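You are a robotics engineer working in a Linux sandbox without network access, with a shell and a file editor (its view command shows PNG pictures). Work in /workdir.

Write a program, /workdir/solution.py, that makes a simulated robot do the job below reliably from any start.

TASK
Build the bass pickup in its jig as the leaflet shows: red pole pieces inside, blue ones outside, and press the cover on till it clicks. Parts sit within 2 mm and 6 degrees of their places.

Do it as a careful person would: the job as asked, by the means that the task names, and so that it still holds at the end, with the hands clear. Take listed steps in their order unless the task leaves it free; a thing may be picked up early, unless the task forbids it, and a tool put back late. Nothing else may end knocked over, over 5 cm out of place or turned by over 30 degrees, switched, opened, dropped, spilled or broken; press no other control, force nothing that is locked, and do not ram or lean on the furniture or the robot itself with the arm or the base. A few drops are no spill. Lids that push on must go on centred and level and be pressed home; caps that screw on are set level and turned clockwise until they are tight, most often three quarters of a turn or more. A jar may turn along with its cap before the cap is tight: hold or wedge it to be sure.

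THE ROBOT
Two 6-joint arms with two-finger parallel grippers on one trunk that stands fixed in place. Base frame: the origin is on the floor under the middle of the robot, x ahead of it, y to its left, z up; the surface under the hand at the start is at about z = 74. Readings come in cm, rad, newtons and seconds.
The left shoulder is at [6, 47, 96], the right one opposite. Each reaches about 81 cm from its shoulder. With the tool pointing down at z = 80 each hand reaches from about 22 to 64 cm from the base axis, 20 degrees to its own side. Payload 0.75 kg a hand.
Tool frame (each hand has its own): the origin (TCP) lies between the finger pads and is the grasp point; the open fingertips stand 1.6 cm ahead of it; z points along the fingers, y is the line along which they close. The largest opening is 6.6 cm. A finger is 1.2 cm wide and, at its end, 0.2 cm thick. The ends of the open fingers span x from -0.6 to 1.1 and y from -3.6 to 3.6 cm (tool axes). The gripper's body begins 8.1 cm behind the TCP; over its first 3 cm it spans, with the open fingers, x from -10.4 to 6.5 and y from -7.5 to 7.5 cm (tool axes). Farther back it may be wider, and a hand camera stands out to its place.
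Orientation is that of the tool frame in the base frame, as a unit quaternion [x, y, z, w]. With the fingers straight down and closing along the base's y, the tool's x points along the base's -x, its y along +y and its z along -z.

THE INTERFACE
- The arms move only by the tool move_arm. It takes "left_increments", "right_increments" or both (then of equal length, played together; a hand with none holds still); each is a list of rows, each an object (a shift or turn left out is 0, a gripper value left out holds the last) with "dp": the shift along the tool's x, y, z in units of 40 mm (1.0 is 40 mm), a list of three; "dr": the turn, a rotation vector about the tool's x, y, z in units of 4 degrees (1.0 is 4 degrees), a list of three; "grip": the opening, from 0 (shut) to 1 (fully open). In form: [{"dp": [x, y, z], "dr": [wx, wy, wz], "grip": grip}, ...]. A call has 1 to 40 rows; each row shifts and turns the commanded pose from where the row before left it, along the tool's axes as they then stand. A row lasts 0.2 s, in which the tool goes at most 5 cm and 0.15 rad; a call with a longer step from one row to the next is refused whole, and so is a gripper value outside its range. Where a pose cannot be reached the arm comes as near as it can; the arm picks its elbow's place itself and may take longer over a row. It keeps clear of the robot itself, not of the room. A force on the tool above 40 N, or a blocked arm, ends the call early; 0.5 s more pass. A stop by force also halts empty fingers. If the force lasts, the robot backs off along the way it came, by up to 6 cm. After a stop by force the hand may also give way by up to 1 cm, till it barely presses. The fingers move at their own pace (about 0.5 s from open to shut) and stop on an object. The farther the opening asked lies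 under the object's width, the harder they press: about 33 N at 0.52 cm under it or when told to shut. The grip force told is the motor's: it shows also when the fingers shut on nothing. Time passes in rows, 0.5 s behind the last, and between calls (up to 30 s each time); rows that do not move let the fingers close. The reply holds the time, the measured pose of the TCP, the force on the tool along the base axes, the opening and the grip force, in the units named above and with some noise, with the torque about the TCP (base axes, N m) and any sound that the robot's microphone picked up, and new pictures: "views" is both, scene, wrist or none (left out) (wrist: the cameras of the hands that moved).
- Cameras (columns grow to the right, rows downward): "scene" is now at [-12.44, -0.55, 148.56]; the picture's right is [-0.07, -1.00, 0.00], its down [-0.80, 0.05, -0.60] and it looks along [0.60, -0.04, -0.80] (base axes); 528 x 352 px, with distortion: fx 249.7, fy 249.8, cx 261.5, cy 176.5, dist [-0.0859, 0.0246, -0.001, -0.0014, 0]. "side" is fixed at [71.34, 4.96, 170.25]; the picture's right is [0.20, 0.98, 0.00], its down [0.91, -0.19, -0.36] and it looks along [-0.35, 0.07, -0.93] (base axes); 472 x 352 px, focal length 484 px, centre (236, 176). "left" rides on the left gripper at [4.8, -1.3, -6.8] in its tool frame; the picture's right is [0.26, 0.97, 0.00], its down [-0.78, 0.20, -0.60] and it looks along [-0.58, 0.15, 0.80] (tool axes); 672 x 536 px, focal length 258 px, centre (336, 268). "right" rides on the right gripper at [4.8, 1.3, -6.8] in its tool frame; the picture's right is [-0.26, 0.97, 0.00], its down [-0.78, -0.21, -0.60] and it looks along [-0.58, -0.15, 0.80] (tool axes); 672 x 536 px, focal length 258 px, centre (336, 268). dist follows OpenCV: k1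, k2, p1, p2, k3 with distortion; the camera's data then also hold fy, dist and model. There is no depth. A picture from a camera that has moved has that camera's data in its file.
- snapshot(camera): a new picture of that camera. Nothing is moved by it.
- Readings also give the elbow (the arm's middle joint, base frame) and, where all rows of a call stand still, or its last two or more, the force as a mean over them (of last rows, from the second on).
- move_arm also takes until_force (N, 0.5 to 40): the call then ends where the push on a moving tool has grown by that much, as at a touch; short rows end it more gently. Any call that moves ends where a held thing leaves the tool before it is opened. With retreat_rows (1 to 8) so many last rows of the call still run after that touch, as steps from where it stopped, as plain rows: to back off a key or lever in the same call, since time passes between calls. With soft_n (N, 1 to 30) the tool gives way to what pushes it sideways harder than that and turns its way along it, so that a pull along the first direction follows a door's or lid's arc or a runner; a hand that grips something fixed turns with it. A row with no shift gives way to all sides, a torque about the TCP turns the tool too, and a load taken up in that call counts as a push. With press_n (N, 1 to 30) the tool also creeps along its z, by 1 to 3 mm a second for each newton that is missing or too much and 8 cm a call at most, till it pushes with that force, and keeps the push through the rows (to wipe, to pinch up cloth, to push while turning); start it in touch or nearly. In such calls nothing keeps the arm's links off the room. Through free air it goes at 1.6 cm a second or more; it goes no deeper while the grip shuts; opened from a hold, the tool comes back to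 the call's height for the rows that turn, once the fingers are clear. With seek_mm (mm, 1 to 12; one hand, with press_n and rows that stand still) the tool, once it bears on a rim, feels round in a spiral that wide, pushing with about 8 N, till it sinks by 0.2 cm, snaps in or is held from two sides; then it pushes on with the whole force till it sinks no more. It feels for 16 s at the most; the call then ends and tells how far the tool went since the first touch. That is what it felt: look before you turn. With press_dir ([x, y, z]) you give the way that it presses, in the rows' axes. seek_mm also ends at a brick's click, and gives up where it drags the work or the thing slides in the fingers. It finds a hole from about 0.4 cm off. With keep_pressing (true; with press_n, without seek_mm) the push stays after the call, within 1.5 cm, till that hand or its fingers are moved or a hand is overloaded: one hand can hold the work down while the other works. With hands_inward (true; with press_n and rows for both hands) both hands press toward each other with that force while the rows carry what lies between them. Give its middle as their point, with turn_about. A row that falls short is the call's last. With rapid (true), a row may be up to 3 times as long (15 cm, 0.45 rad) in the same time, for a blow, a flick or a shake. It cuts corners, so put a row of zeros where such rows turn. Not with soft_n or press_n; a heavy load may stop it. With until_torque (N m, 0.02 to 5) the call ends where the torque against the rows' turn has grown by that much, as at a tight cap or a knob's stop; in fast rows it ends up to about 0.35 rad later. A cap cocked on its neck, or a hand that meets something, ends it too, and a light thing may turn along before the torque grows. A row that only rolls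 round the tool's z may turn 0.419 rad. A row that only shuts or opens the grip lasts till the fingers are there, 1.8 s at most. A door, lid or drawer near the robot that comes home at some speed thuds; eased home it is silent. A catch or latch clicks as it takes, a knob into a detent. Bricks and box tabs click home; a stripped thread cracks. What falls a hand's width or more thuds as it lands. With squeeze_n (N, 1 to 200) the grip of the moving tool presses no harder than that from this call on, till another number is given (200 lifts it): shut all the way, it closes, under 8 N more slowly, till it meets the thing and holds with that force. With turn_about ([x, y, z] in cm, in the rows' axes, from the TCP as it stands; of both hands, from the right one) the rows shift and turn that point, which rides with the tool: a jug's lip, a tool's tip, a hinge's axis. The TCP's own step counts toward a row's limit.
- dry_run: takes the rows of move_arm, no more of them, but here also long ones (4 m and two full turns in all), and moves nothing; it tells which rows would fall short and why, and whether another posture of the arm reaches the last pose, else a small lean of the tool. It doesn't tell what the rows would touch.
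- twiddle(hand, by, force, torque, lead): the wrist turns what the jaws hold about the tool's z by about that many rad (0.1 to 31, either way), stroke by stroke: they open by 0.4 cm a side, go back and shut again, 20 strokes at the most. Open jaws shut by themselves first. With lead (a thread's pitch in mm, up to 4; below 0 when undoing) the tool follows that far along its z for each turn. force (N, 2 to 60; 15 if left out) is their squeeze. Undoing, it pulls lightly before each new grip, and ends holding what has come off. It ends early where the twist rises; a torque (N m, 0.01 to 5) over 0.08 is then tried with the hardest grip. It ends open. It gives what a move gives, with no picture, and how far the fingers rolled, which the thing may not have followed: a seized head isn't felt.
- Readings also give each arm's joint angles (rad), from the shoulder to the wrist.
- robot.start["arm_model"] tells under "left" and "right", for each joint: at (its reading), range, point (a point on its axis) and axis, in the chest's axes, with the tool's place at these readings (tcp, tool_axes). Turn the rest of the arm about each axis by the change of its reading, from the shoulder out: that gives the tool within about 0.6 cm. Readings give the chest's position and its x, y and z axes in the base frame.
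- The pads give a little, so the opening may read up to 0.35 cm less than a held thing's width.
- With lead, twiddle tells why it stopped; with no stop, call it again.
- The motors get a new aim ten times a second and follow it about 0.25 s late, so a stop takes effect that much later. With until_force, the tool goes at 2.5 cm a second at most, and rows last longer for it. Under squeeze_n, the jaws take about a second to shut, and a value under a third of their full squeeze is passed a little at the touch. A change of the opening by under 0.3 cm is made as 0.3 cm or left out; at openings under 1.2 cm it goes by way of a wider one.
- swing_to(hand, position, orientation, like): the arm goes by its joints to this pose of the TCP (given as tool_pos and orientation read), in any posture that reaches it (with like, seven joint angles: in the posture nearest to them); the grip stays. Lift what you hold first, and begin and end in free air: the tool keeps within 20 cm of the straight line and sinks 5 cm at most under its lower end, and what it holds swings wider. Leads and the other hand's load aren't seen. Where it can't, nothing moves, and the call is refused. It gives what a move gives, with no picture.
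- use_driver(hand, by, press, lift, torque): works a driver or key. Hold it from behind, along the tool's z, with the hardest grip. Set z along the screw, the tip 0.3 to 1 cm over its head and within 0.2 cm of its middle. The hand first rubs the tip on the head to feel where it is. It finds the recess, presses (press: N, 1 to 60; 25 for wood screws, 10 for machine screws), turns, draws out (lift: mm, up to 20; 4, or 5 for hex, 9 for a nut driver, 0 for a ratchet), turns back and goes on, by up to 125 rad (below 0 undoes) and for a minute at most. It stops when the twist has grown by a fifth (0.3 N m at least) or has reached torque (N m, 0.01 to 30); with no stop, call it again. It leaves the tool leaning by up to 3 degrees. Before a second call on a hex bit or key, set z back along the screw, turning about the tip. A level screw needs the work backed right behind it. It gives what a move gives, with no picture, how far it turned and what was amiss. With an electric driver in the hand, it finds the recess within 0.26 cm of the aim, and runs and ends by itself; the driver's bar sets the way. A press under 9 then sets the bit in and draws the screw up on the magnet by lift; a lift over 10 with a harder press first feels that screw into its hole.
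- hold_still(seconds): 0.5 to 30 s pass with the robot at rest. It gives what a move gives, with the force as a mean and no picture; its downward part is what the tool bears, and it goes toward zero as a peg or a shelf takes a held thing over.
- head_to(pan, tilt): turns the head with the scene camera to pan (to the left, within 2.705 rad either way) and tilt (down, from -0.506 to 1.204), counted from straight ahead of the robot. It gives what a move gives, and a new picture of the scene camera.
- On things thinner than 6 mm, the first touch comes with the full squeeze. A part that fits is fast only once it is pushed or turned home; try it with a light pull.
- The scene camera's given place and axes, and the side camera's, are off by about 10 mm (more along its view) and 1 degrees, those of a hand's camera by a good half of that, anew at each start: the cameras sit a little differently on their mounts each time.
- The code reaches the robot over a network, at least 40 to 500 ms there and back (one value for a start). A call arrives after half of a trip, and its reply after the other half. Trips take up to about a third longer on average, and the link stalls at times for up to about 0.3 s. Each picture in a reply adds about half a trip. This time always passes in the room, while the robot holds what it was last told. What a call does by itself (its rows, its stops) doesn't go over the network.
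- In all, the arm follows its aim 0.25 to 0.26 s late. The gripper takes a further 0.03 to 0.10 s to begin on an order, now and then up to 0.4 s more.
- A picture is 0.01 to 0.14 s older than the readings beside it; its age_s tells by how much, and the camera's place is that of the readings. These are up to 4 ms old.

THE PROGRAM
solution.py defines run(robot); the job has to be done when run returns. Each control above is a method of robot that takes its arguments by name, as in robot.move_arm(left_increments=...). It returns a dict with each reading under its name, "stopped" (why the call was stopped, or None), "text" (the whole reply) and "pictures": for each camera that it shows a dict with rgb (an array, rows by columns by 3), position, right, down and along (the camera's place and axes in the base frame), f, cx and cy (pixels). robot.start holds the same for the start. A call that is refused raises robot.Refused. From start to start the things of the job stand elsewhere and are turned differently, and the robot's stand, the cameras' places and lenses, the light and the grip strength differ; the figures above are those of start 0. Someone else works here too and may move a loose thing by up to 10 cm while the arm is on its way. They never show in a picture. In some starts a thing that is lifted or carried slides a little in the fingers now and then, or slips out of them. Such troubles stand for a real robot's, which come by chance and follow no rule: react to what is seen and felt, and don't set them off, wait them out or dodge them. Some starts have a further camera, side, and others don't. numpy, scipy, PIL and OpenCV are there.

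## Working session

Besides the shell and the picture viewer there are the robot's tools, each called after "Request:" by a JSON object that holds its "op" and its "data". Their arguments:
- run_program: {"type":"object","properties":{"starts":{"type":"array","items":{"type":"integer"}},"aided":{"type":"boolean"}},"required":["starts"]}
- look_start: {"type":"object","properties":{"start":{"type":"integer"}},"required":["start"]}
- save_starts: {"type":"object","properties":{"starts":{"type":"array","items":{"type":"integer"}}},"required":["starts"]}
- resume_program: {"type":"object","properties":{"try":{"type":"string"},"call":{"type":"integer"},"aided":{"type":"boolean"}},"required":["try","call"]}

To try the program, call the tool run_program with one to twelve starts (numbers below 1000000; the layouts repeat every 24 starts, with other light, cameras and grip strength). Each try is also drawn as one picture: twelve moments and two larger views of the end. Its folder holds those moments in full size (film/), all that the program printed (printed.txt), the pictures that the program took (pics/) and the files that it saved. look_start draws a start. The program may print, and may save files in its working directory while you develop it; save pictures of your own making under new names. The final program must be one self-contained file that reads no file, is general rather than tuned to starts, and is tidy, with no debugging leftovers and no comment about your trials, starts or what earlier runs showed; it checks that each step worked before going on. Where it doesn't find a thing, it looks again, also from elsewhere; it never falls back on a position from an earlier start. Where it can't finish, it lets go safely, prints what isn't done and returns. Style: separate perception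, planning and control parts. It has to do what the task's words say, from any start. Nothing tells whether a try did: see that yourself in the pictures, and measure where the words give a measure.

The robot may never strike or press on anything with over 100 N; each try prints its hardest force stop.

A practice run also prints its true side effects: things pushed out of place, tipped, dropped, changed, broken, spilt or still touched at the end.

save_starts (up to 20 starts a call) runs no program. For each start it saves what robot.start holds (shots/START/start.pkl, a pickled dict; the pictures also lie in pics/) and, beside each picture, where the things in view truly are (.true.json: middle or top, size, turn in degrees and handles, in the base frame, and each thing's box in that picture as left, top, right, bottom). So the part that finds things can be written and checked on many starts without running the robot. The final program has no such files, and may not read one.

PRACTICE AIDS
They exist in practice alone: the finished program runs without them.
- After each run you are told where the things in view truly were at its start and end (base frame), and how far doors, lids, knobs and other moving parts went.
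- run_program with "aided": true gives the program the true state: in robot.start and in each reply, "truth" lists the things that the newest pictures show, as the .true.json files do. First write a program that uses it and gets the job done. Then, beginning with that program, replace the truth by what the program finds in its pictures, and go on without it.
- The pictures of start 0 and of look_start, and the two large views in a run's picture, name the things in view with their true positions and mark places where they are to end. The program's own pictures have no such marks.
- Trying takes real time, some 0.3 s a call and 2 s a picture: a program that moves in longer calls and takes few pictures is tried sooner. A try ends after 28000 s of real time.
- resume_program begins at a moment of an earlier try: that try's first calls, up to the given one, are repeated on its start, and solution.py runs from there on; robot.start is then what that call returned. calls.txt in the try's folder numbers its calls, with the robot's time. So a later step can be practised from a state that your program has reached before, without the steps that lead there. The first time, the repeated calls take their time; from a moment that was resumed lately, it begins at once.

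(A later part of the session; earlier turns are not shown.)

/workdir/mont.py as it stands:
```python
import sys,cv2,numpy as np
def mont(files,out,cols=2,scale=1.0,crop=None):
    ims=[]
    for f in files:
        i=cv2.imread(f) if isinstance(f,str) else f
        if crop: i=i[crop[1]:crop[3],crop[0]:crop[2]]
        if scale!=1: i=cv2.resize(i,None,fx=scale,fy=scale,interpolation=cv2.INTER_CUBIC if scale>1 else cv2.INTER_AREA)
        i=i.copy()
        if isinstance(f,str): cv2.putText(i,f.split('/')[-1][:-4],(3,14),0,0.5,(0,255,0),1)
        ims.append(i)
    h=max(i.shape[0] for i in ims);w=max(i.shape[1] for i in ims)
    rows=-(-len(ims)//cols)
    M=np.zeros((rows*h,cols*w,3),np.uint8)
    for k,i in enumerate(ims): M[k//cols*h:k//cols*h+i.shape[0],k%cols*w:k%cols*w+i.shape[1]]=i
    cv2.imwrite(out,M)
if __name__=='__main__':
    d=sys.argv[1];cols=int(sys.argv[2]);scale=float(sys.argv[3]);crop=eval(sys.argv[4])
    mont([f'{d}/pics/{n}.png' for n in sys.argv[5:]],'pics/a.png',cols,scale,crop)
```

View /workdir/pics/a.png

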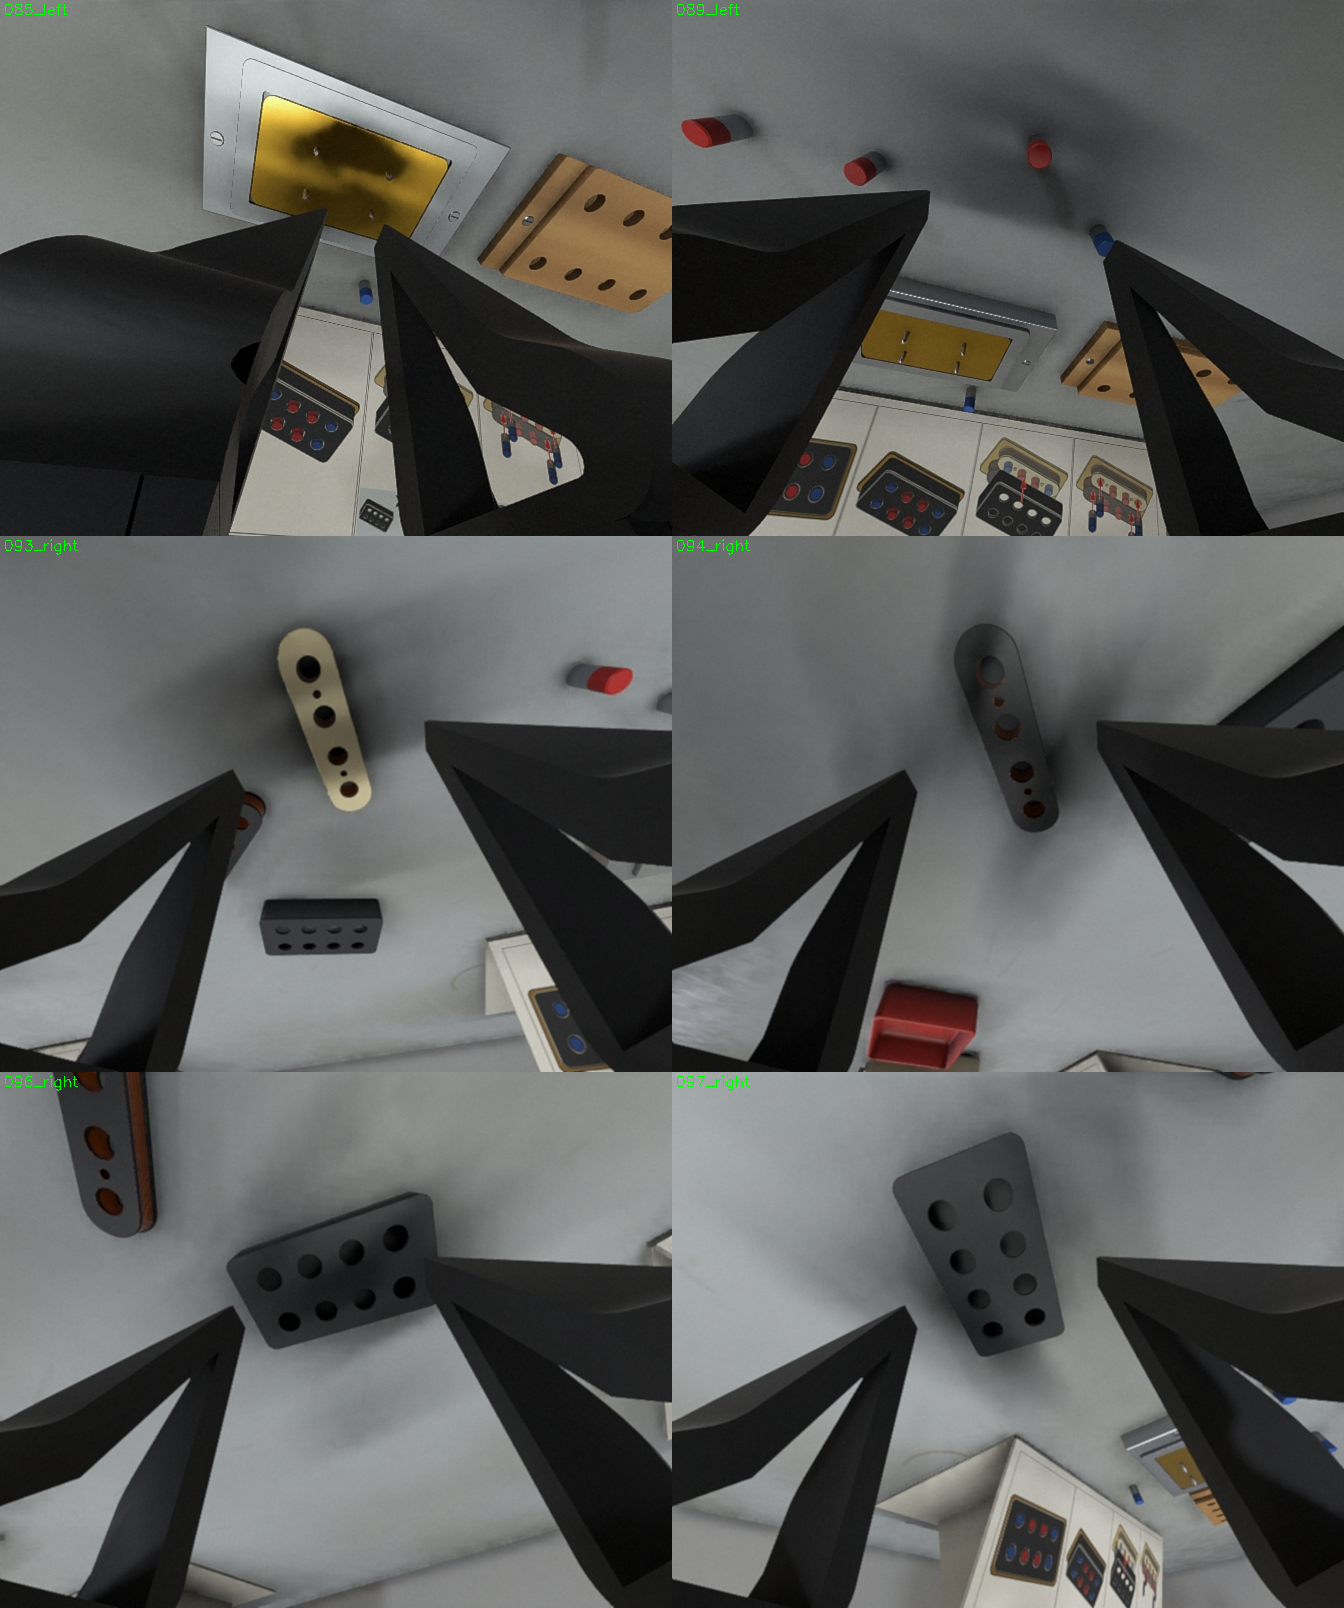

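```bash
cd /workdir; cat > kin0.py <<'E'
import numpy as np,pickle
from scipy.spatial.transform import Rotation as Rot
IDX=[0,1,3,4,5,6]
class Kin:
    def __init__(s,start,h):
        m=start['arm_model'][h]
        s.at=np.array(m['at'])[IDX];s.pt=np.array(m['point'])[IDX]+[0,0,96];s.ax=np.array(m['axis'])[IDX]
        s.ax/=np.linalg.norm(s.ax,axis=1)[:,None]
        s.tcp=np.array(m['tcp'])+[0,0,96];s.R0=Rot.from_matrix(np.array(m['tool_axes']).T).as_matrix()
    def fk(s,q,jac=False):
        R=np.eye(3);t=np.zeros(3);A=[];P=[]
        for i in range(6):
            A.append(R@s.ax[i]);P.append(R@s.pt[i]+t)
            Ri=Rot.from_rotvec(s.ax[i]*(q[i]-s.at[i])).as_matrix()
            t=R@(s.pt[i]-Ri@s.pt[i])+t;R=R@Ri
        p=R@s.tcp+t
        if jac: return p,R@s.R0,np.array([np.r_[np.cross(a,p-x),a] for a,x in zip(A,P)]).T
        return p,R@s.R0
    def ik(s,p,R,q):
        q=q.copy()
        for k in range(30):
            pp,RR,J=s.fk(q,True)
            e=np.r_[p-pp,Rot.from_matrix(R@RR.T).as_rotvec()]
            q+=np.linalg.solve(J,e)
            if abs(e).max()<1e-7:break
        return q
E
cat > an.py <<'E'
from kin0 import *
np.set_printoptions(precision=1,suppress=True,linewidth=200,floatmode='fixed',sign=' ')
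st=pickle.load(open('shots/0/start.pkl','rb'))
L=pickle.load(open('runs/004_start0/log.pkl','rb'))
K={h:Kin(st,h) for h in('left','right')}
prev=None
for i,(tag,p,R,r) in enumerate(L[:-1]):
    h='left' if i<76 else 'right'
    q=np.array(r[h+'_joint angles'])[IDX]
    pm=np.array(r[h+'_tool_pos']);Rm=Rot.from_quat(r[h+'_orientation']).as_matrix()
    qm=K[h].ik(pm,Rm,q);qc=K[h].ik(p,R,q)
    J=K[h].fk(q,True)[2].copy();J[:3]/=100
    tau=J.T@np.r_[r[h+'_contact_force'],r[h+'_torque']]
    if prev is None: prev=qc
    print(tag[:5].ljust(5),'dcmd',(qc-prev)*1e3,'err',(q-qc)*1e3,'tau',tau[:5],'fk',(K[h].fk(q)[0]-pm)*10)
    prev=qc
E
python3 an.py
```

```text
noop  dcmd [ 0.0  0.0  0.0  0.0  0.0  0.0] err [-1.7  0.3 -0.0  1.6 -2.2 -0.0] tau [ 0.1 -1.1 -2.5  0.1 -1.2] fk [ 0.3  0.2 -0.0]
noop  dcmd [ 0.0  0.0 -0.0  0.0  0.0  0.0] err [ 0.3  0.3 -0.0  1.6 -2.2 -0.0] tau [-0.2 -0.9 -2.3 -0.1 -1.1] fk [-0.4 -0.3  0.1]
v1    dcmd [-195.6  471.8 -609.1    2.1  121.4 -191.8] err [  1.9  -8.5  22.1  -0.5 -10.6   4.8] tau [-0.3  1.8  4.5 -0.2  3.7] fk [ 0.2  0.1 -0.5]
v2    dcmd [  -0.0   40.3  159.1    0.0 -199.4   -0.1] err [ 1.9 -6.9 -8.1 -0.5  7.8  2.9] tau [ 0.1 -2.4 -1.9 -0.1 -0.5] fk [ 0.2  0.1  0.0]
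v3    dcmd [ -44.8  223.1 -299.6   -0.0   76.5  -44.8] err [ -0.3  12.0 -32.5  -0.5  23.4   2.6] tau [-0.3  2.4  4.7 -0.1  4.4] fk [ 0.2 -0.2  0.4]
noop  dcmd [ 0.0 -0.0  0.0  0.0 -0.0  0.0] err [ -0.3  16.0 -38.5  -0.5  25.4   0.6] tau [ 0.4  2.8  4.9  0.1  4.4] fk [ 0.0  0.0 -0.3]
noop  dcmd [ 0.0  0.0  0.0  0.0  0.0  0.0] err [ -0.3  16.0 -38.5  -0.5  25.4   0.6] tau [ 0.0  2.6  4.8 -0.0  4.3] fk [-0.2 -0.1 -0.2]
noop  dcmd [ 0.0  0.0  0.0  0.0  0.0  0.0] err [ -0.3  16.0 -38.5  -0.5  25.4   0.6] tau [ 0.2  2.1  4.3 -0.0  4.0] fk [-0.2  0.0 -0.2]
step  dcmd [ -1.1   6.3 -12.4  -0.0   6.2  -1.1] err [  0.7  12.8 -33.1   1.5  21.2  -0.3] tau [ 0.6  2.8  5.0  0.1  4.4] fk [-0.1 -0.5  0.5]
step  dcmd [ -1.1   6.5 -12.8  -0.0   6.4  -1.1] err [  1.8  12.3 -28.2   1.5  17.8   0.7] tau [-0.1  3.2  5.3 -0.1  4.6] fk [-0.2 -0.2 -0.3]
step  dcmd [ -1.1   6.7 -13.3  -0.0   6.6  -1.1] err [  2.8  13.6 -33.0   1.5  20.2   0.8] tau [ 0.1  3.6  5.5  0.0  4.7] fk [-0.1 -0.5  0.4]
step  dcmd [ -1.1   6.9 -13.7  -0.0   6.8  -1.0] err [  3.9   6.7 -19.2   1.5  13.4   1.8] tau [-0.2  3.3  5.3 -0.1  4.6] fk [-0.2 -0.4  0.3]
step  dcmd [ -1.0   7.2 -14.3  -0.0   7.1  -1.0] err [  4.9   8.5 -24.0   1.5  16.3   2.9] tau [-0.2  3.6  5.4 -0.1  4.7] fk [ 0.3 -0.4  0.4]
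step  dcmd [ -1.0   7.5 -14.9  -0.0   7.4  -1.0] err [  6.0  10.1 -23.1   1.5  13.9   3.9] tau [-0.2  3.1  5.0 -0.1  4.6] fk [ 0.1 -0.4 -0.5]
step  dcmd [ -1.0   7.8 -15.6  -0.0   7.8  -1.0] err [  5.0  14.2 -33.5   1.5  20.1   1.0] tau [ 0.5  3.4  5.0  0.2  4.5] fk [-0.1 -0.4  0.1]
step  dcmd [ -1.0   8.2 -16.4  -0.0   8.2  -1.0] err [  6.1   8.0 -19.1   1.5  14.0   2.0] tau [ 0.7  3.0  4.8  0.2  4.5] fk [-0.4 -0.2 -0.5]
step  dcmd [ -1.0   8.7 -17.3  -0.0   8.6  -1.0] err [  4.1   4.4 -11.8   1.5  10.3   1.0] tau [ 0.3  2.8  4.5  0.1  4.3] fk [ 0.1  0.0 -0.6]
step  dcmd [ -1.0   9.2 -18.4  -0.0   9.2  -1.0] err [  5.1  11.1 -28.4   1.5  19.2   1.1] tau [ 0.5  2.7  4.3  0.1  4.2] fk [-0.6 -0.5  0.0]
step  dcmd [ 1.0 -9.2 18.4  0.0 -9.2  1.0] err [  4.1  21.4 -48.8   1.5  28.3   0.0] tau [ 0.1  0.5  1.4 -0.0  1.8] fk [-0.6 -0.6 -0.1]
step  dcmd [ 1.0 -8.7 17.3  0.0 -8.6  1.0] err [  3.1  34.0 -36.1   1.5  21.0  -1.0] tau [-0.2 -2.4 -4.3 -0.2 -4.4] fk [-0.3 -0.6 -0.1]
step  dcmd [ 1.0 -8.2 16.4  0.0 -8.2  1.0] err [  0.0  42.2 -49.5   1.5  29.1  -2.0] tau [-0.4 -2.0 -4.1 -0.2 -4.3] fk [ 0.1  0.6 -0.5]
step  dcmd [ 1.0 -7.8 15.6  0.0 -7.8  1.0] err [  1.0  39.1 -32.1   1.5  17.9  -2.1] tau [ 0.1 -2.2 -5.2 -0.0 -5.6] fk [ 0.2 -0.8  0.5]
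step  dcmd [ 1.0 -7.5 14.9  0.0 -7.4  1.0] err [ -0.1  36.5 -24.0   1.5  15.3  -3.1] tau [-0.6 -2.0 -5.4 -0.3 -5.8] fk [-0.2 -0.6  0.3]
step  dcmd [ 1.0 -7.2 14.3  0.0 -7.1  1.0] err [ -1.1  38.7 -27.2   1.5  16.4  -4.2] tau [-0.3 -2.3 -5.6 -0.1 -5.8] fk [-0.3 -0.5 -0.3]
step  dcmd [ 1.1 -6.9 13.7  0.0 -6.8  1.0] err [ -2.2  41.6 -34.0   1.5  18.2  -5.2] tau [ 0.3 -2.2 -5.6  0.0 -5.7] fk [-0.0 -0.6  0.2]
step  dcmd [ 1.1 -6.7 13.3  0.0 -6.6  1.1] err [ -1.2  43.3 -35.2   1.5  19.8  -4.3] tau [ 0.1 -2.2 -5.6 -0.0 -5.8] fk [-0.2 -0.1 -0.0]
step  dcmd [ 1.1 -6.5 12.8  0.0 -6.4  1.1] err [ -2.3  37.8 -27.1   1.5  17.2  -3.3] tau [-0.1 -2.0 -5.2 -0.1 -5.3] fk [ 0.3  0.4 -0.3]
step  dcmd [ 1.1 -6.3 12.4  0.0 -6.2  1.1] err [ -0.3  42.0 -31.5   1.5  16.4  -2.4] tau [-0.8 -1.9 -5.6 -0.3 -5.7] fk [-0.1 -0.4 -0.1]
step  dcmd [-1.3 -4.9  9.7 -0.0 -4.8 -1.3] err [  1.0  43.9 -34.2   1.5  18.2  -1.0] tau [ 0.2 -2.1 -5.8  0.0 -5.8] fk [ 0.1  0.3  0.2]
step  dcmd [-1.3 -4.8  9.5 -0.0 -4.7 -1.3] err [  2.3  41.7 -32.7   1.5  16.9   0.3] tau [-0.5 -2.4 -5.9 -0.2 -5.7] fk [ 0.3 -0.1 -0.2]
step  dcmd [-1.3 -4.7  9.3 -0.0 -4.6 -1.3] err [  3.6  39.4 -26.0   1.5  14.5  -0.4] tau [-0.3 -2.4 -5.9 -0.1 -5.6] fk [-0.1  0.0 -0.6]
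step  dcmd [-1.3 -4.6  9.1 -0.0 -4.5 -1.3] err [  3.0  44.0 -35.1   1.5  19.0   0.9] tau [-0.0 -0.5 -3.2 -0.0 -3.6] fk [ 0.5  0.5 -0.7]
step  dcmd [-1.3 -4.5  8.9 -0.0 -4.4 -1.3] err [  4.3  39.5 -30.0   1.5  16.4   0.3] tau [ 0.3 -2.4 -5.9  0.1 -5.6] fk [ 0.1 -0.4 -0.1]
step  dcmd [-1.3 -4.4  8.7 -0.0 -4.3 -1.3] err [  4.6  43.9 -37.8   1.5  20.7   1.6] tau [-0.1 -2.2 -5.6 -0.1 -5.3] fk [ 0.3  0.1 -0.5]
step  dcmd [-1.3 -4.3  8.6 -0.0 -4.2 -1.3] err [  6.0  37.2 -23.3   1.5  11.0   1.0] tau [ 0.2 -2.3 -6.0  0.0 -5.6] fk [ 0.2 -0.6  0.2]
step  dcmd [-1.3 -4.2  8.4 -0.0 -4.2 -1.3] err [  7.3  38.5 -26.7   1.5  14.1   2.3] tau [ 0.1 -2.0 -5.6  0.0 -5.3] fk [-0.1 -0.4  0.1]
step  dcmd [-1.3 -4.2  8.2 -0.0 -4.1 -1.3] err [  4.7  38.7 -24.0   1.5  12.2   2.6] tau [ 0.2  1.6 -0.7  0.0 -1.8] fk [-0.0 -0.0 -0.5]
step  dcmd [-1.3 -4.1  8.1 -0.0 -4.0 -1.3] err [  3.0  37.7 -25.1   1.5  15.2  -0.0] tau [-0.1 -2.2 -5.9 -0.1 -5.5] fk [-0.2  0.1 -0.0]
step  dcmd [ 1.3  4.1 -8.1  0.0  4.0  1.3] err [  1.7  33.7 -17.0   1.5  11.2  -1.4] tau [ 0.0 -1.4 -4.7 -0.0 -4.6] fk [-0.3 -0.1 -0.2]
step  dcmd [ 1.3  4.2 -8.2  0.0  4.1  1.3] err [ 0.3 27.5 -7.7  1.5  7.1 -2.7] tau [-0.1  2.0 -0.0 -0.0 -1.3] fk [-0.3 -0.1  0.4]
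step  dcmd [ 1.3  4.2 -8.4  0.0  4.2  1.3] err [-1.0 23.2 -4.3  1.5  6.0 -4.0] tau [-0.3  2.9  2.4 -0.1  0.9] fk [-0.0 -0.5  0.3]
step  dcmd [ 1.3  4.3 -8.6  0.0  4.2  1.3] err [ -2.4  17.9 -18.8   1.5  13.7  -3.4] tau [-0.3  3.0  4.0 -0.1  2.8] fk [ 0.2 -0.1  0.6]
step  dcmd [ 1.3  4.4 -8.7  0.0  4.3  1.3] err [ -2.7  13.5 -10.0   1.5   9.4  -4.7] tau [-0.5  2.7  3.4 -0.2  2.3] fk [ 0.1  0.0 -0.0]
step  dcmd [ 1.3  4.5 -8.9  0.0  4.4  1.3] err [-2.0  9.0 -2.1  1.5  5.0 -4.1] tau [-0.0  3.4  4.1 -0.1  2.8] fk [ 0.2 -0.4  0.1]
step  dcmd [ 1.3  4.6 -9.1  0.0  4.5  1.3] err [-3.4  4.4 -5.0  1.5  6.5 -5.4] tau [-0.1  3.5  5.3 -0.0  4.2] fk [-0.3 -0.0  0.1]
step  dcmd [ 1.3  4.7 -9.3  0.0  4.6  1.3] err [ -2.7   4.7 -11.7   1.5   9.9  -5.7] tau [ 0.0  2.4  4.9 -0.0  4.4] fk [-0.2  0.0 -0.6]
step  dcmd [ 1.3  4.8 -9.5  0.0  4.7  1.3] err [ -2.0   4.9 -11.2   1.5   9.2  -5.0] tau [ 0.2  0.1  1.3  0.1  1.5] fk [-0.5 -0.5 -0.4]
step  dcmd [ 1.3  4.9 -9.7  0.0  4.8  1.3] err [ -2.3  11.0 -20.5   1.5  11.4  -4.4] tau [-0.0  1.2  2.7 -0.0  2.6] fk [ 0.2  0.2 -0.4]
step  dcmd [ 0.0 -1.0 -1.3 -0.0  2.4  0.0] err [ -2.3  12.1 -19.2   1.5   9.0  -4.4] tau [-0.3  0.1  0.6 -0.1  0.7] fk [ 0.2  0.3 -0.3]
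step  dcmd [ 0.0 -1.0 -1.4 -0.0  2.4  0.0] err [ -2.3  13.1 -17.8   1.5   6.6  -4.4] tau [ 0.3  1.1  1.6  0.0  1.1] fk [ 0.3  0.3 -0.3]
step  dcmd [ 0.0 -1.0 -1.4 -0.0  2.4  0.0] err [ -2.3  14.0 -16.4   1.5   6.2  -4.4] tau [-0.1  1.0  1.7 -0.1  1.3] fk [ 0.3  0.3 -0.3]
step  dcmd [ 0.0 -1.0 -1.4 -0.0  2.4  0.0] err [ -2.3  15.0 -15.0   1.5   4.8  -4.4] tau [-0.0 -0.5 -0.9 -0.0 -0.9] fk [ 0.2  0.4 -0.3]
step  dcmd [ 0.0 -1.0 -1.5 -0.0  2.4  0.0] err [ -2.3  16.0 -17.5   1.5   9.4  -4.4] tau [-0.5  3.1  4.5 -0.1  3.6] fk [ 0.6  0.3 -0.2]
step  dcmd [ 0.0 -0.9 -1.5 -0.0  2.4  0.0] err [ -2.3  16.9 -16.0   1.5   7.0  -4.4] tau [ 0.2 -2.4 -3.6  0.1 -2.9] fk [ 0.5  0.4 -0.1]
step  dcmd [ 0.0 -0.9 -1.5 -0.0  2.5  0.0] err [ -2.3  17.8 -14.5   1.5   4.5  -4.4] tau [ 0.2 -0.7 -1.2  0.0 -1.2] fk [ 0.6  0.4 -0.1]
step  dcmd [ 0.0 -0.9 -1.6 -0.0  2.5  0.0] err [ -2.3  18.7 -12.9   1.5   4.1  -4.4] tau [ 0.4  0.2 -0.7  0.1 -1.1] fk [ 0.5  0.6 -0.1]
step  dcmd [ 0.0 -0.9 -1.6 -0.0  2.5  0.0] err [ -2.3  19.6 -11.3   1.5   3.6  -4.4] tau [-0.1 -0.4 -1.2 -0.1 -1.3] fk [ 0.4  0.6 -0.2]
step  dcmd [ 0.0 -0.9 -1.6 -0.0  2.5  0.0] err [ -0.3  18.5 -16.7   1.5  10.1  -4.4] tau [-0.4  3.3  4.0 -0.2  2.9] fk [-0.2 -0.4  0.2]
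step  dcmd [-0.0  0.9  1.6  0.0 -2.5 -0.0] err [ -0.3  17.6 -19.3   1.5  13.6  -4.4] tau [ 0.2  3.4  4.2  0.1  3.0] fk [-0.3 -0.2 -0.0]
step  dcmd [-0.0  0.9  1.6  0.0 -2.5 -0.0] err [ -0.3  16.7 -22.9   1.5  16.1  -4.4] tau [ 0.1  3.1  4.3  0.0  3.4] fk [-0.0 -0.2 -0.0]
step  dcmd [-0.0  0.9  1.6  0.0 -2.5 -0.0] err [ -0.3  17.8 -24.5   1.5  15.5  -4.4] tau [ 0.0 -1.8 -3.0  0.0 -2.6] fk [-0.1  0.1 -0.6]
step  dcmd [-0.0  0.9  1.5  0.0 -2.5 -0.0] err [ -0.3  16.9 -26.0   1.5  18.0  -4.4] tau [ 0.3 -1.6 -1.9  0.1 -1.3] fk [ 0.0  0.1 -0.5]
step  dcmd [-0.0  0.9  1.5  0.0 -2.4 -0.0] err [ -0.3  16.0 -25.5   1.5  18.4  -4.4] tau [ 0.3 -1.7 -2.4  0.0 -1.9] fk [-0.4  0.5 -1.0]
step  dcmd [-0.0  1.0  1.5  0.0 -2.4 -0.0] err [ -0.3  15.0 -26.0   1.5  15.8  -4.4] tau [ 0.0 -2.4 -3.2 -0.0 -2.4] fk [ 0.1 -0.0 -0.3]
step  dcmd [-0.0  1.0  1.4  0.0 -2.4 -0.0] err [ -0.3  14.0 -25.4   1.5  16.2  -4.4] tau [-0.1 -2.6 -3.1 -0.0 -2.2] fk [-0.2  0.2 -0.6]
step  dcmd [-0.0  1.0  1.4  0.0 -2.4 -0.0] err [ -0.3  13.1 -26.8   1.5  18.6  -4.4] tau [-0.2 -2.0 -2.5 -0.1 -1.7] fk [-0.1  0.1 -0.5]
step  dcmd [-0.0  1.0  1.4  0.0 -2.4 -0.0] err [ -0.3  12.1 -26.2   1.5  16.0  -4.4] tau [-0.4 -2.5 -2.8 -0.1 -1.9] fk [-0.2  0.2 -0.5]
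step  dcmd [-0.0  1.0  1.3  0.0 -2.4 -0.0] err [ -0.3  11.0 -27.5   1.5  16.4  -4.4] tau [ 0.1 -2.2 -2.5  0.0 -1.7] fk [-0.0  0.0 -0.1]
v4    dcmd [   0.1  -17.5  -32.4    0.1   48.8 1570.9] err [-0.4 26.5  0.9  4.4 -7.4 -4.2] tau [ 0.0  1.0 -1.1 -0.0 -2.1] fk [ 0.0  0.2  0.2]
v5    dcmd [    0.0     0.6    -1.2    -1.2     1.6 -3141.5] err [ -0.4  21.0 -29.0   3.6  20.0   6.3] tau [-0.1 -1.3 -1.8  0.0 -1.3] fk [ 0.0  0.2 -0.4]
v6    dcmd [  -0.1   -0.3    0.5    1.1   -0.2 1570.6] err [ -0.3  19.2 -39.5   4.5  25.1  -6.4] tau [-0.3  2.9  4.7 -0.2  4.1] fk [-0.0 -0.1  0.1]
v7    dcmd [ 0.0 -0.0  0.0  0.0 -0.0  0.0] err [ -0.3  19.2 -39.5   4.5  27.1  -1.4] tau [ 0.6  3.2  5.0  0.3  4.4] fk [-0.3  0.4 -0.1]
up    dcmd [  0.0 -97.9 -34.3  -0.0 132.2   0.1] err [  -0.3  131.1 -245.2    6.5  115.0   -1.4] tau [-0.0  0.6  1.6  0.0  2.2] fk [ 0.2  0.2 -0.5]
up    dcmd [  93.9 -392.8  715.7    0.1 -322.9   93.7] err [  1.7  25.0   8.1   6.4 -17.1  -4.2] tau [ 0.1 -0.6 -4.3  0.1 -3.1] fk [ 0.2 -0.2 -0.1]
pole  dcmd [  28.6   96.6  189.7    0.1 -286.4   28.4] err [ -5.8  -2.7   5.3   6.3 -13.7  -9.6] tau [-0.0 -1.7 -1.9  0.1 -0.6] fk [-0.0  0.3 -0.0]
away  dcmd [-183.6 -861.7  528.2   -0.2  333.6 -183.4] err [ -2.2   4.1  21.1   6.5 -35.3  -4.2] tau [ 0.2 -0.3 -3.0  0.2 -2.1] fk [ 0.6  0.0  0.7]
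coil  dcmd [ 177.6  720.7 -641.1    0.1  -79.6  177.6] err [  0.2 -14.6  22.2   6.4  -0.7  -0.8] tau [ 0.1  0.9  3.3 -0.1  2.3] fk [-0.2  0.1  0.3]
coil  dcmd [   0.0  163.7  109.0    0.1 -272.7   -0.2] err [ 4.2 -9.3 -2.8  8.3  3.0 -0.6] tau [-0.4 -2.0 -1.5 -0.2 -0.2] fk [-0.4 -0.1 -0.2]
coil  dcmd [-192.0  -55.3  107.2    0.3  -52.4  732.9] err [ -1.8  23.0  -4.0  11.0  -2.6 -15.5] tau [-0.1  1.2 -2.1 -0.0 -1.9] fk [ 0.3  0.4  0.7]
cover dcmd [ -55.6  320.5 -663.0   -0.3  343.0 -631.2] err [-0.2 -5.5  8.0  9.3  0.5  0.7] tau [-0.3  1.4  3.9 -0.0  3.1] fk [-0.1  0.5  0.3]
cover dcmd [    0.3     0.1    -0.2    -1.2     0.3 -1570.2] err [ -0.5   6.4 -12.8   9.6  12.2   3.9] tau [-0.3  1.1  3.7 -0.1  3.0] fk [ 0.1  0.2 -0.1]
cover dcmd [  -0.2  -59.4 -390.5    1.0  450.0 1221.4] err [-1.2 18.8  9.7  8.6 -0.8 -4.5] tau [ 0.2  2.7  2.3 -0.0  1.1] fk [-0.6  0.4 -0.1]
away  dcmd [   69.7 -1089.9  1478.6     0.1  -388.7    69.5] err [-6.9 14.7 -4.9  8.5 -9.1 -8.0] tau [-0.0 -0.1 -2.7 -0.1 -1.9] fk [ 0.2 -0.1 -0.1]
```

```bash
cd /workdir; python3 - <<'E'
from mont import *
d='runs/004_start0/pics/'
a=cv2.imread(d+'005_left.png')[10:290,170:540]
b=cv2.imread(d+'089_left.png')[280:420,170:400]
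c=cv2.imread(d+'089_left.png')[100:200,0:230]
A=cv2.resize(a,None,fx=4,fy=4,interpolation=cv2.INTER_CUBIC)
B=cv2.resize(b,None,fx=4,fy=4,interpolation=cv2.INTER_CUBIC)
C=cv2.resize(c[:,:140],None,fx=4,fy=4,interpolation=cv2.INTER_CUBIC)
C=cv2.copyMakeBorder(C,0,B.shape[0]-C.shape[0],0,0,0)
cv2.imwrite('pics/a.png',np.vstack([A,np.hstack([B,C])]))
E
```

```text
(no output)
```

View /workdir/pics/a.png

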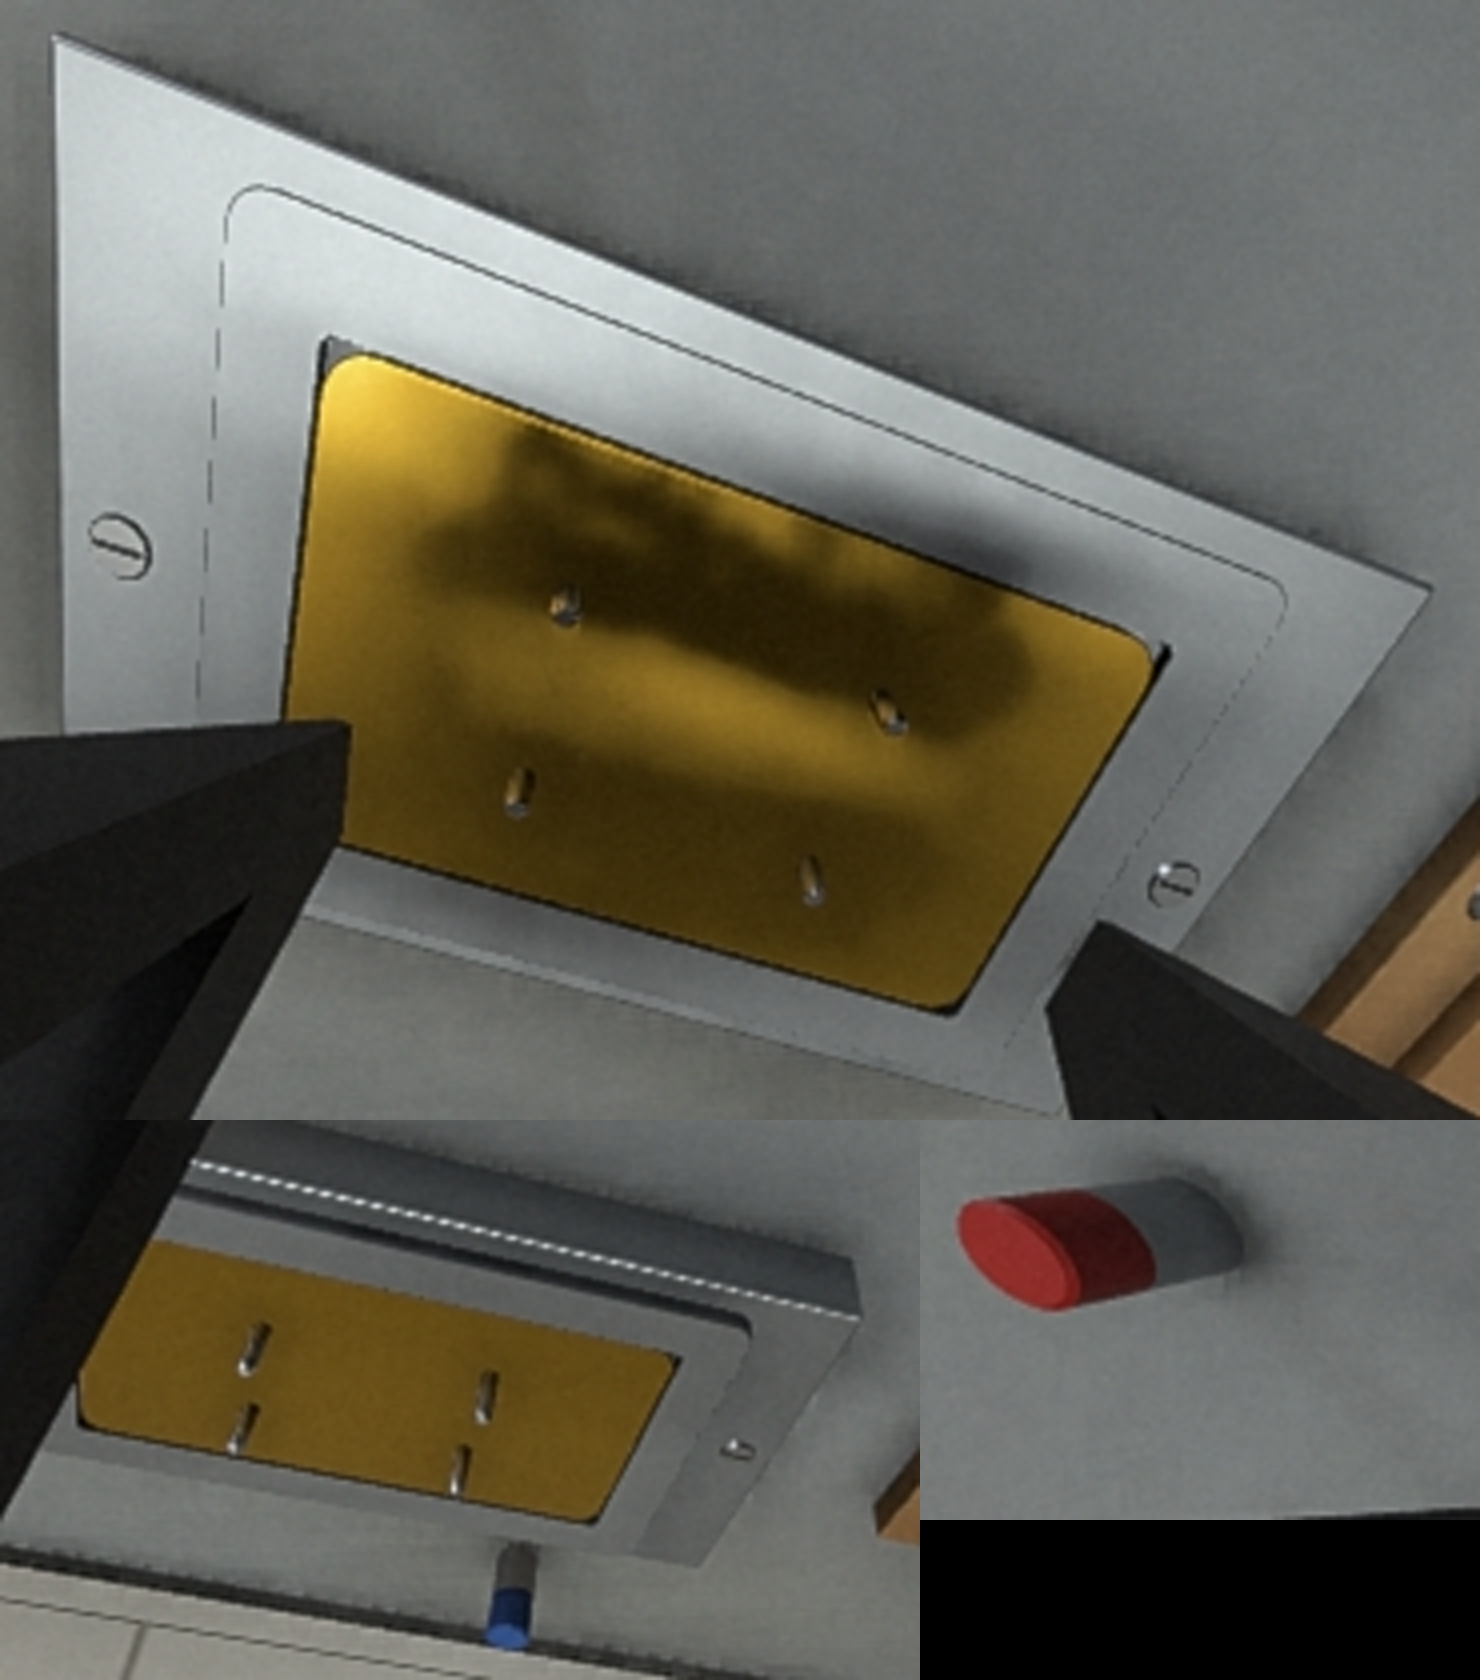

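```bash
cd /workdir; cat > dev0.py <<'E'
import numpy as np, pickle, os, time
from scipy.spatial.transform import Rotation as Rot
IDX=[0,1,3,4,5,6]
class Kin:
    def __init__(s,start,h):
        m=start['arm_model'][h]
        s.at=np.array(m['at'])[IDX];s.pt=np.array(m['point'])[IDX]+[0,0,96];s.ax=np.array(m['axis'])[IDX]
        s.ax/=np.linalg.norm(s.ax,axis=1)[:,None]
        s.tcp=np.array(m['tcp'])+[0,0,96];s.R0=Rot.from_matrix(np.array(m['tool_axes']).T).as_matrix()
    def fk(s,q,jac=False):
        R=np.eye(3);t=np.zeros(3);A=[];P=[]
        for i in range(6):
            A.append(R@s.ax[i]);P.append(R@s.pt[i]+t)
            Ri=Rot.from_rotvec(s.ax[i]*(q[i]-s.at[i])).as_matrix()
            t=R@(s.pt[i]-Ri@s.pt[i])+t;R=R@Ri
        p=R@s.tcp+t
        if jac: return p,R@s.R0,np.array([np.r_[np.cross(a,p-x),a] for a,x in zip(A,P)]).T
        return p,R@s.R0
    def ik(s,p,R,q):
        q=q.copy()
        for k in range(60):
            pp,RR,J=s.fk(q,True)
            e=np.r_[p-pp,Rot.from_matrix(R@RR.T).as_rotvec()]
            d=np.linalg.solve(J,e);q+=d*min(1,0.3/max(abs(d).max(),1e-9))
            if abs(e).max()<1e-7:return q
        return None
LOG=[]
def pose(r,h):
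    return np.array(r[h+'_tool_pos'],float), Rot.from_quat(r[h+'_orientation']).as_matrix()
def ori(yaw,lean=0):
    return Rot.from_euler('z',yaw,degrees=True).as_matrix()@Rot.from_euler('y',-lean,degrees=True).as_matrix()@np.diag([-1.,1,-1])
class Arm:
    def __init__(s,robot,h):
        s.robot=robot;s.h=h;s.K=Kin(robot.start,h);s.q=s.K.at.copy();s.p,s.R=s.K.fk(s.q)
    def go(s,p,R=None,grip=None,step=3.0,views='none',still=0,tag='',**kw):
        R=s.R if R is None else R
        p=np.array(p,float)
        rv=Rot.from_matrix(s.R.T@R).as_rotvec()
        n=max(1,int(np.ceil(max(np.linalg.norm(p-s.p)/step,np.linalg.norm(rv)/0.13))))
        rows=[];Rc=s.R.copy();q=s.q
        for i in range(n):
            row={'dp':(Rc.T@(p-s.p)/n/4).tolist(),'dr':(np.degrees(rv)/n/4).tolist()}
            if grip is not None: row['grip']=grip
            rows.append(row);Rc=Rc@Rot.from_rotvec(rv/n).as_matrix()
            q=s.K.ik(s.p+(p-s.p)*(i+1)/n,Rc,q)
            if q is None or q[2]<0.3 or abs(q[5])>3.0:
                print('skip',tag,p,q);return None
        rows+=[{'dp':[0,0,0]}]*still
        r=s.robot.move_arm(**{s.h+'_increments':rows},views=views,**kw)
        s.p,s.R,s.q=p,R,q
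        if r['stopped']: print(tag,r['stopped'])
        LOG.append((tag,s.h,q,p,R,r))
        return r
    def goq(s,q,**kw):
        return s.go(*s.K.fk(q),**kw)
E
cat dev0.py > solution.py; cat >> solution.py <<'E'
def run(robot):
    rng=np.random.default_rng(0)
    T={t['name']:t for t in robot.start['truth']}
    J=np.array(T['pickup baseplate']['centre'])
    arms={h:Arm(robot,h) for h in('left','right')}
    for h,sg in(('right',-1),('left',1)): arms[h].go([30,sg*30,100],ori(0))
    for h,sg in(('left',1),('right',-1)):
        a=arms[h]
        a.go([42,sg*10,92],ori(-sg*45,20))
        for yaw,lean in[(-45,30),(-45,45),(-90,40),(-90,48),(0,40),(-20,25),(-70,25),(-45,10),(0,0),(-45,0),(-90,0),(-135,0),(-180,-20),(-225+30,-35),(-135,0),(-90,0),(-45,10),(0,0),(45,0),(90,-20),(90,-40),(110,-35),(45,0),(-45,20)]:
            R=ori(sg*yaw,lean)
            for rep in range(2):
                # stand off along the radial till reachable
                p=J+[rng.normal(0,1),rng.normal(0,1),rng.uniform(6,10)]
                S=np.array([6,47*sg,96.])
                lim=rng.uniform(56,60)
                while np.linalg.norm(p-20*R[:,2]-S)>lim: p[:2]-=0.2*(p-S)[:2]/np.linalg.norm((p-S)[:2])
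                if rep==0:
                    mid=(a.p+p)/2; mid[:2]-=4*(p-S)[:2]/np.linalg.norm((p-S)[:2]); mid[2]+=2
                    a.go(mid,a.R@Rot.from_rotvec(Rot.from_matrix(a.R.T@R).as_rotvec()/2).as_matrix())
                a.go(p,R,views='wrist',tag='view',still=2)
        if h=='left':
            a.go(J+[0,0,6],ori(-sg*45,38),tag='pre')
            q0=a.q.copy()
            for j,st,n in[(0,1.0,10),(1,3,9),(2,3,8),(3,3,8),(4,3,8),(5,3,8)]:
                k=0
                for sgn,m in((1,n),(-1,2*n),(1,2*n),(-1,n)):
                    for i in range(m):
                        k+=sgn;q=q0.copy();q[j]+=k*st*1e-3
                        a.goq(q,tag=f'j{j}',views='wrist' if (j==0 and k%2==0) or k%4==0 else 'none')
        a.go([42,sg*10,92],ori(-sg*45,20))
        a.go([30,sg*30,100],ori(0))
    pickle.dump(LOG,open('log.pkl','wb'))
E
```

```text
(no output)
```

Request:
{"op": "run_program", "data": {"starts": [3], "aided": true}}

```text
start 3: the program ran to its end; ended at 554 s after 459 calls; force stops 0; side effects: none; picture: runs/005_start3/film.png
truly, at the start (base frame, cm): cream coil middle [44.7, -16.5, 74.6], turned -69.0 degrees; black coil middle [61.7, -23.7, 74.6], turned 93.0 degrees; tall red pole piece middle [36.4, 21.7, 75.0], turned -14.0 degrees; tall red pole piece middle [58.3, 6.0, 75.0], turned 82.0 degrees; tall red pole piece middle [44.3, 5.3, 75.0], turned -106.0 degrees; tall red pole piece middle [37.0, -7.7, 75.0], turned 54.0 degrees; short blue pole piece middle [44.1, 21.8, 74.9], turned 113.0 degrees; short blue pole piece middle [42.9, 17.9, 74.9], turned 32.0 degrees; short blue pole piece middle [60.0, 16.0, 74.9], turned -95.0 degrees; short blue pole piece middle [49.2, 29.8, 74.9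], turned -15.0 degrees; pickup cover middle [40.0, -31.0, 74.9], turned -114.0 degrees; pickup baseplate middle [52.0, 0.0, 76.0], turned -90.0 degrees; pickup leaflet middle [76.9, 6.2, 87.3], turned -99.0 degrees
truly, at the end (base frame, cm): cream coil middle [44.7, -16.5, 74.6], turned -69.0 degrees; black coil middle [61.7, -23.7, 74.6], turned 93.0 degrees; tall red pole piece middle [36.4, 21.7, 75.0], turned -14.0 degrees; tall red pole piece middle [58.3, 6.0, 75.0], turned 82.0 degrees; tall red pole piece middle [44.3, 5.3, 75.0], turned -106.0 degrees; tall red pole piece middle [37.0, -7.7, 75.0], turned 54.0 degrees; short blue pole piece middle [44.1, 21.8, 74.9], turned 113.0 degrees; short blue pole piece middle [42.9, 17.9, 74.9], turned 32.0 degrees; short blue pole piece middle [60.0, 16.0, 74.9], turned -95.0 degrees; short blue pole piece middle [49.2, 29.8, 74.9], turned -15.0 degrees; pickup cover middle [40.0, -31.0, 74.9], turned -114.0 degrees; red scrap tray middle [46.0, -61.8, 75.4], turned -90.0 degrees; pickup baseplate middle [52.0, 0.0, 76.0], turned -90.0 degrees
```

```bash
cd /workdir; cat runs/005_start3/printed.txt | head; python3 -c "import matplotlib; print(matplotlib.__version__)"; cat > plot.py <<'E'
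import cv2,numpy as np
COL=[(200,0,0),(0,0,220),(0,150,0),(0,150,200),(150,0,150),(100,100,0),(0,0,0)]
def plot(series,title='',size=(440,300),line=True):
    W,H=size;im=np.full((H,W,3),255,np.uint8)
    X=np.concatenate([np.asarray(s[0],float) for s in series]);Y=np.concatenate([np.asarray(s[1],float) for s in series])
    x0,x1,y0,y1=np.nanmin(X),np.nanmax(X),np.nanmin(Y),np.nanmax(Y)
    if x1==x0:x1+=1
    if y1==y0:y1+=1
    f=lambda x,y:(int(45+(x-x0)/(x1-x0)*(W-55)),int(H-22-(y-y0)/(y1-y0)*(H-42)))
    for t in np.linspace(0,1,5):
        x=x0+t*(x1-x0);y=y0+t*(y1-y0)
        cv2.line(im,f(x,y0),f(x,y1),(225,225,225));cv2.line(im,f(x0,y),f(x1,y),(225,225,225))
        cv2.putText(im,f'{x:.3g}',(f(x,y0)[0]-14,H-6),0,0.38,(0,0,0));cv2.putText(im,f'{y:.3g}',(1,f(x0,y)[1]+4),0,0.38,(0,0,0))
    for k,s in enumerate(series):
        P=[f(x,y) for x,y in zip(s[0],s[1]) if np.isfinite(x+y)]
        for i,p in enumerate(P):
            cv2.circle(im,p,2,COL[k%7],-1)
            if line and i: cv2.line(im,P[i-1],p,COL[k%7])
    cv2.putText(im,title,(50,13),0,0.45,(0,0,0))
    return im
E
cat > an.py <<'E'
from dev0 import *
from plot import *
from mont import mont
np.set_printoptions(precision=2,suppress=True,linewidth=200)
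st=pickle.load(open('shots/3/start.pkl','rb'))
L=pickle.load(open('runs/005_start3/log.pkl','rb'))
K=Kin(st,'left');Q=2*np.pi/4096
ims=[]
for j in range(6):
    E=[e for e in L if e[0]==f'j{j}']
    qc=np.array([e[2] for e in E]);qm=np.array([np.array(e[5]['left_joint angles'])[IDX] for e in E]);qs=np.round(qm/Q)*Q
    res=np.array([K.fk(q)[0]-e[5]['left_tool_pos'] for q,e in zip(qs,E)])
    print(j,'snap',abs(qs-qm).max(),'fk res mm',res.mean(0)*10,res.std(0)*10,'q',qc[0],'ptp',np.ptp(qm,axis=0)*1e3,'mean err',(qm-qc).mean(0)*1e3)
    c=qc[:,j].mean()
    ims.append(plot([((qc[:,j]-c)*1e3,(qs[:,j]-c)*1e3)],f'joint {j} read vs cmd mrad'))
mont(ims,'pics/a.png',3)
E
python3 an.py
```

```text
0 snap 0.000757437217316026 fk res mm [ 0.08  0.   -0.08] [0.42 0.37 0.45] q [ 0.8   0.86  1.17 -0.02  0.45  0.03] ptp [17. 17. 14. 23. 15. 28.] mean err [-1.12 18.11 -8.18 -1.92  9.93  1.53]
1 snap 0.000757437217316026 fk res mm [-0.13 -0.12 -0.32] [0.4  0.32 0.5 ] q [ 0.8   0.86  1.17 -0.02  0.45  0.03] ptp [ 3. 23. 11. 24. 21. 28.] mean err [-0.77 11.35 -9.57 -0.77  9.77  1.26]
2 snap 0.000757437217316026 fk res mm [-0.29 -0.36 -0.08] [0.33 0.26 0.55] q [ 0.8   0.86  1.18 -0.02  0.45  0.03] ptp [ 2. 12. 40. 28. 21. 30.] mean err [ -0.72  17.25 -10.23   0.56  11.16  -1.79]
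3 snap 0.0007668740567270405 fk res mm [0.15 0.1  0.22] [0.28 0.23 0.59] q [ 0.8   0.86  1.17 -0.02  0.45  0.03] ptp [ 3.  2.  7. 46. 14. 24.] mean err [ -0.35  11.34 -11.29  -3.23  11.72   2.92]
4 snap 0.0007668740567270405 fk res mm [ 0.03 -0.06  0.2 ] [0.19 0.17 0.28] q [ 0.8   0.86  1.17 -0.02  0.45  0.03] ptp [ 0.  0.  5. 20. 52. 23.] mean err [ -0.47  10.46 -10.73  -1.04   9.51   0.06]
5 snap 0.0007668740567270405 fk res mm [-0.15 -0.26  0.35] [0.22 0.23 0.5 ] q [ 0.8   0.86  1.17 -0.02  0.45  0.03] ptp [ 0.  2.  5. 18. 12. 56.] mean err [ -0.47   9.84 -11.18  -1.38  11.34   1.14]Traceback (most recent call last):
  File "<string>", line 1, in <module>
    import matplotlib; print(matplotlib.__version__)
    ^^^^^^^^^^^^^^^^^
ModuleNotFoundError: No module named 'matplotlib'
```

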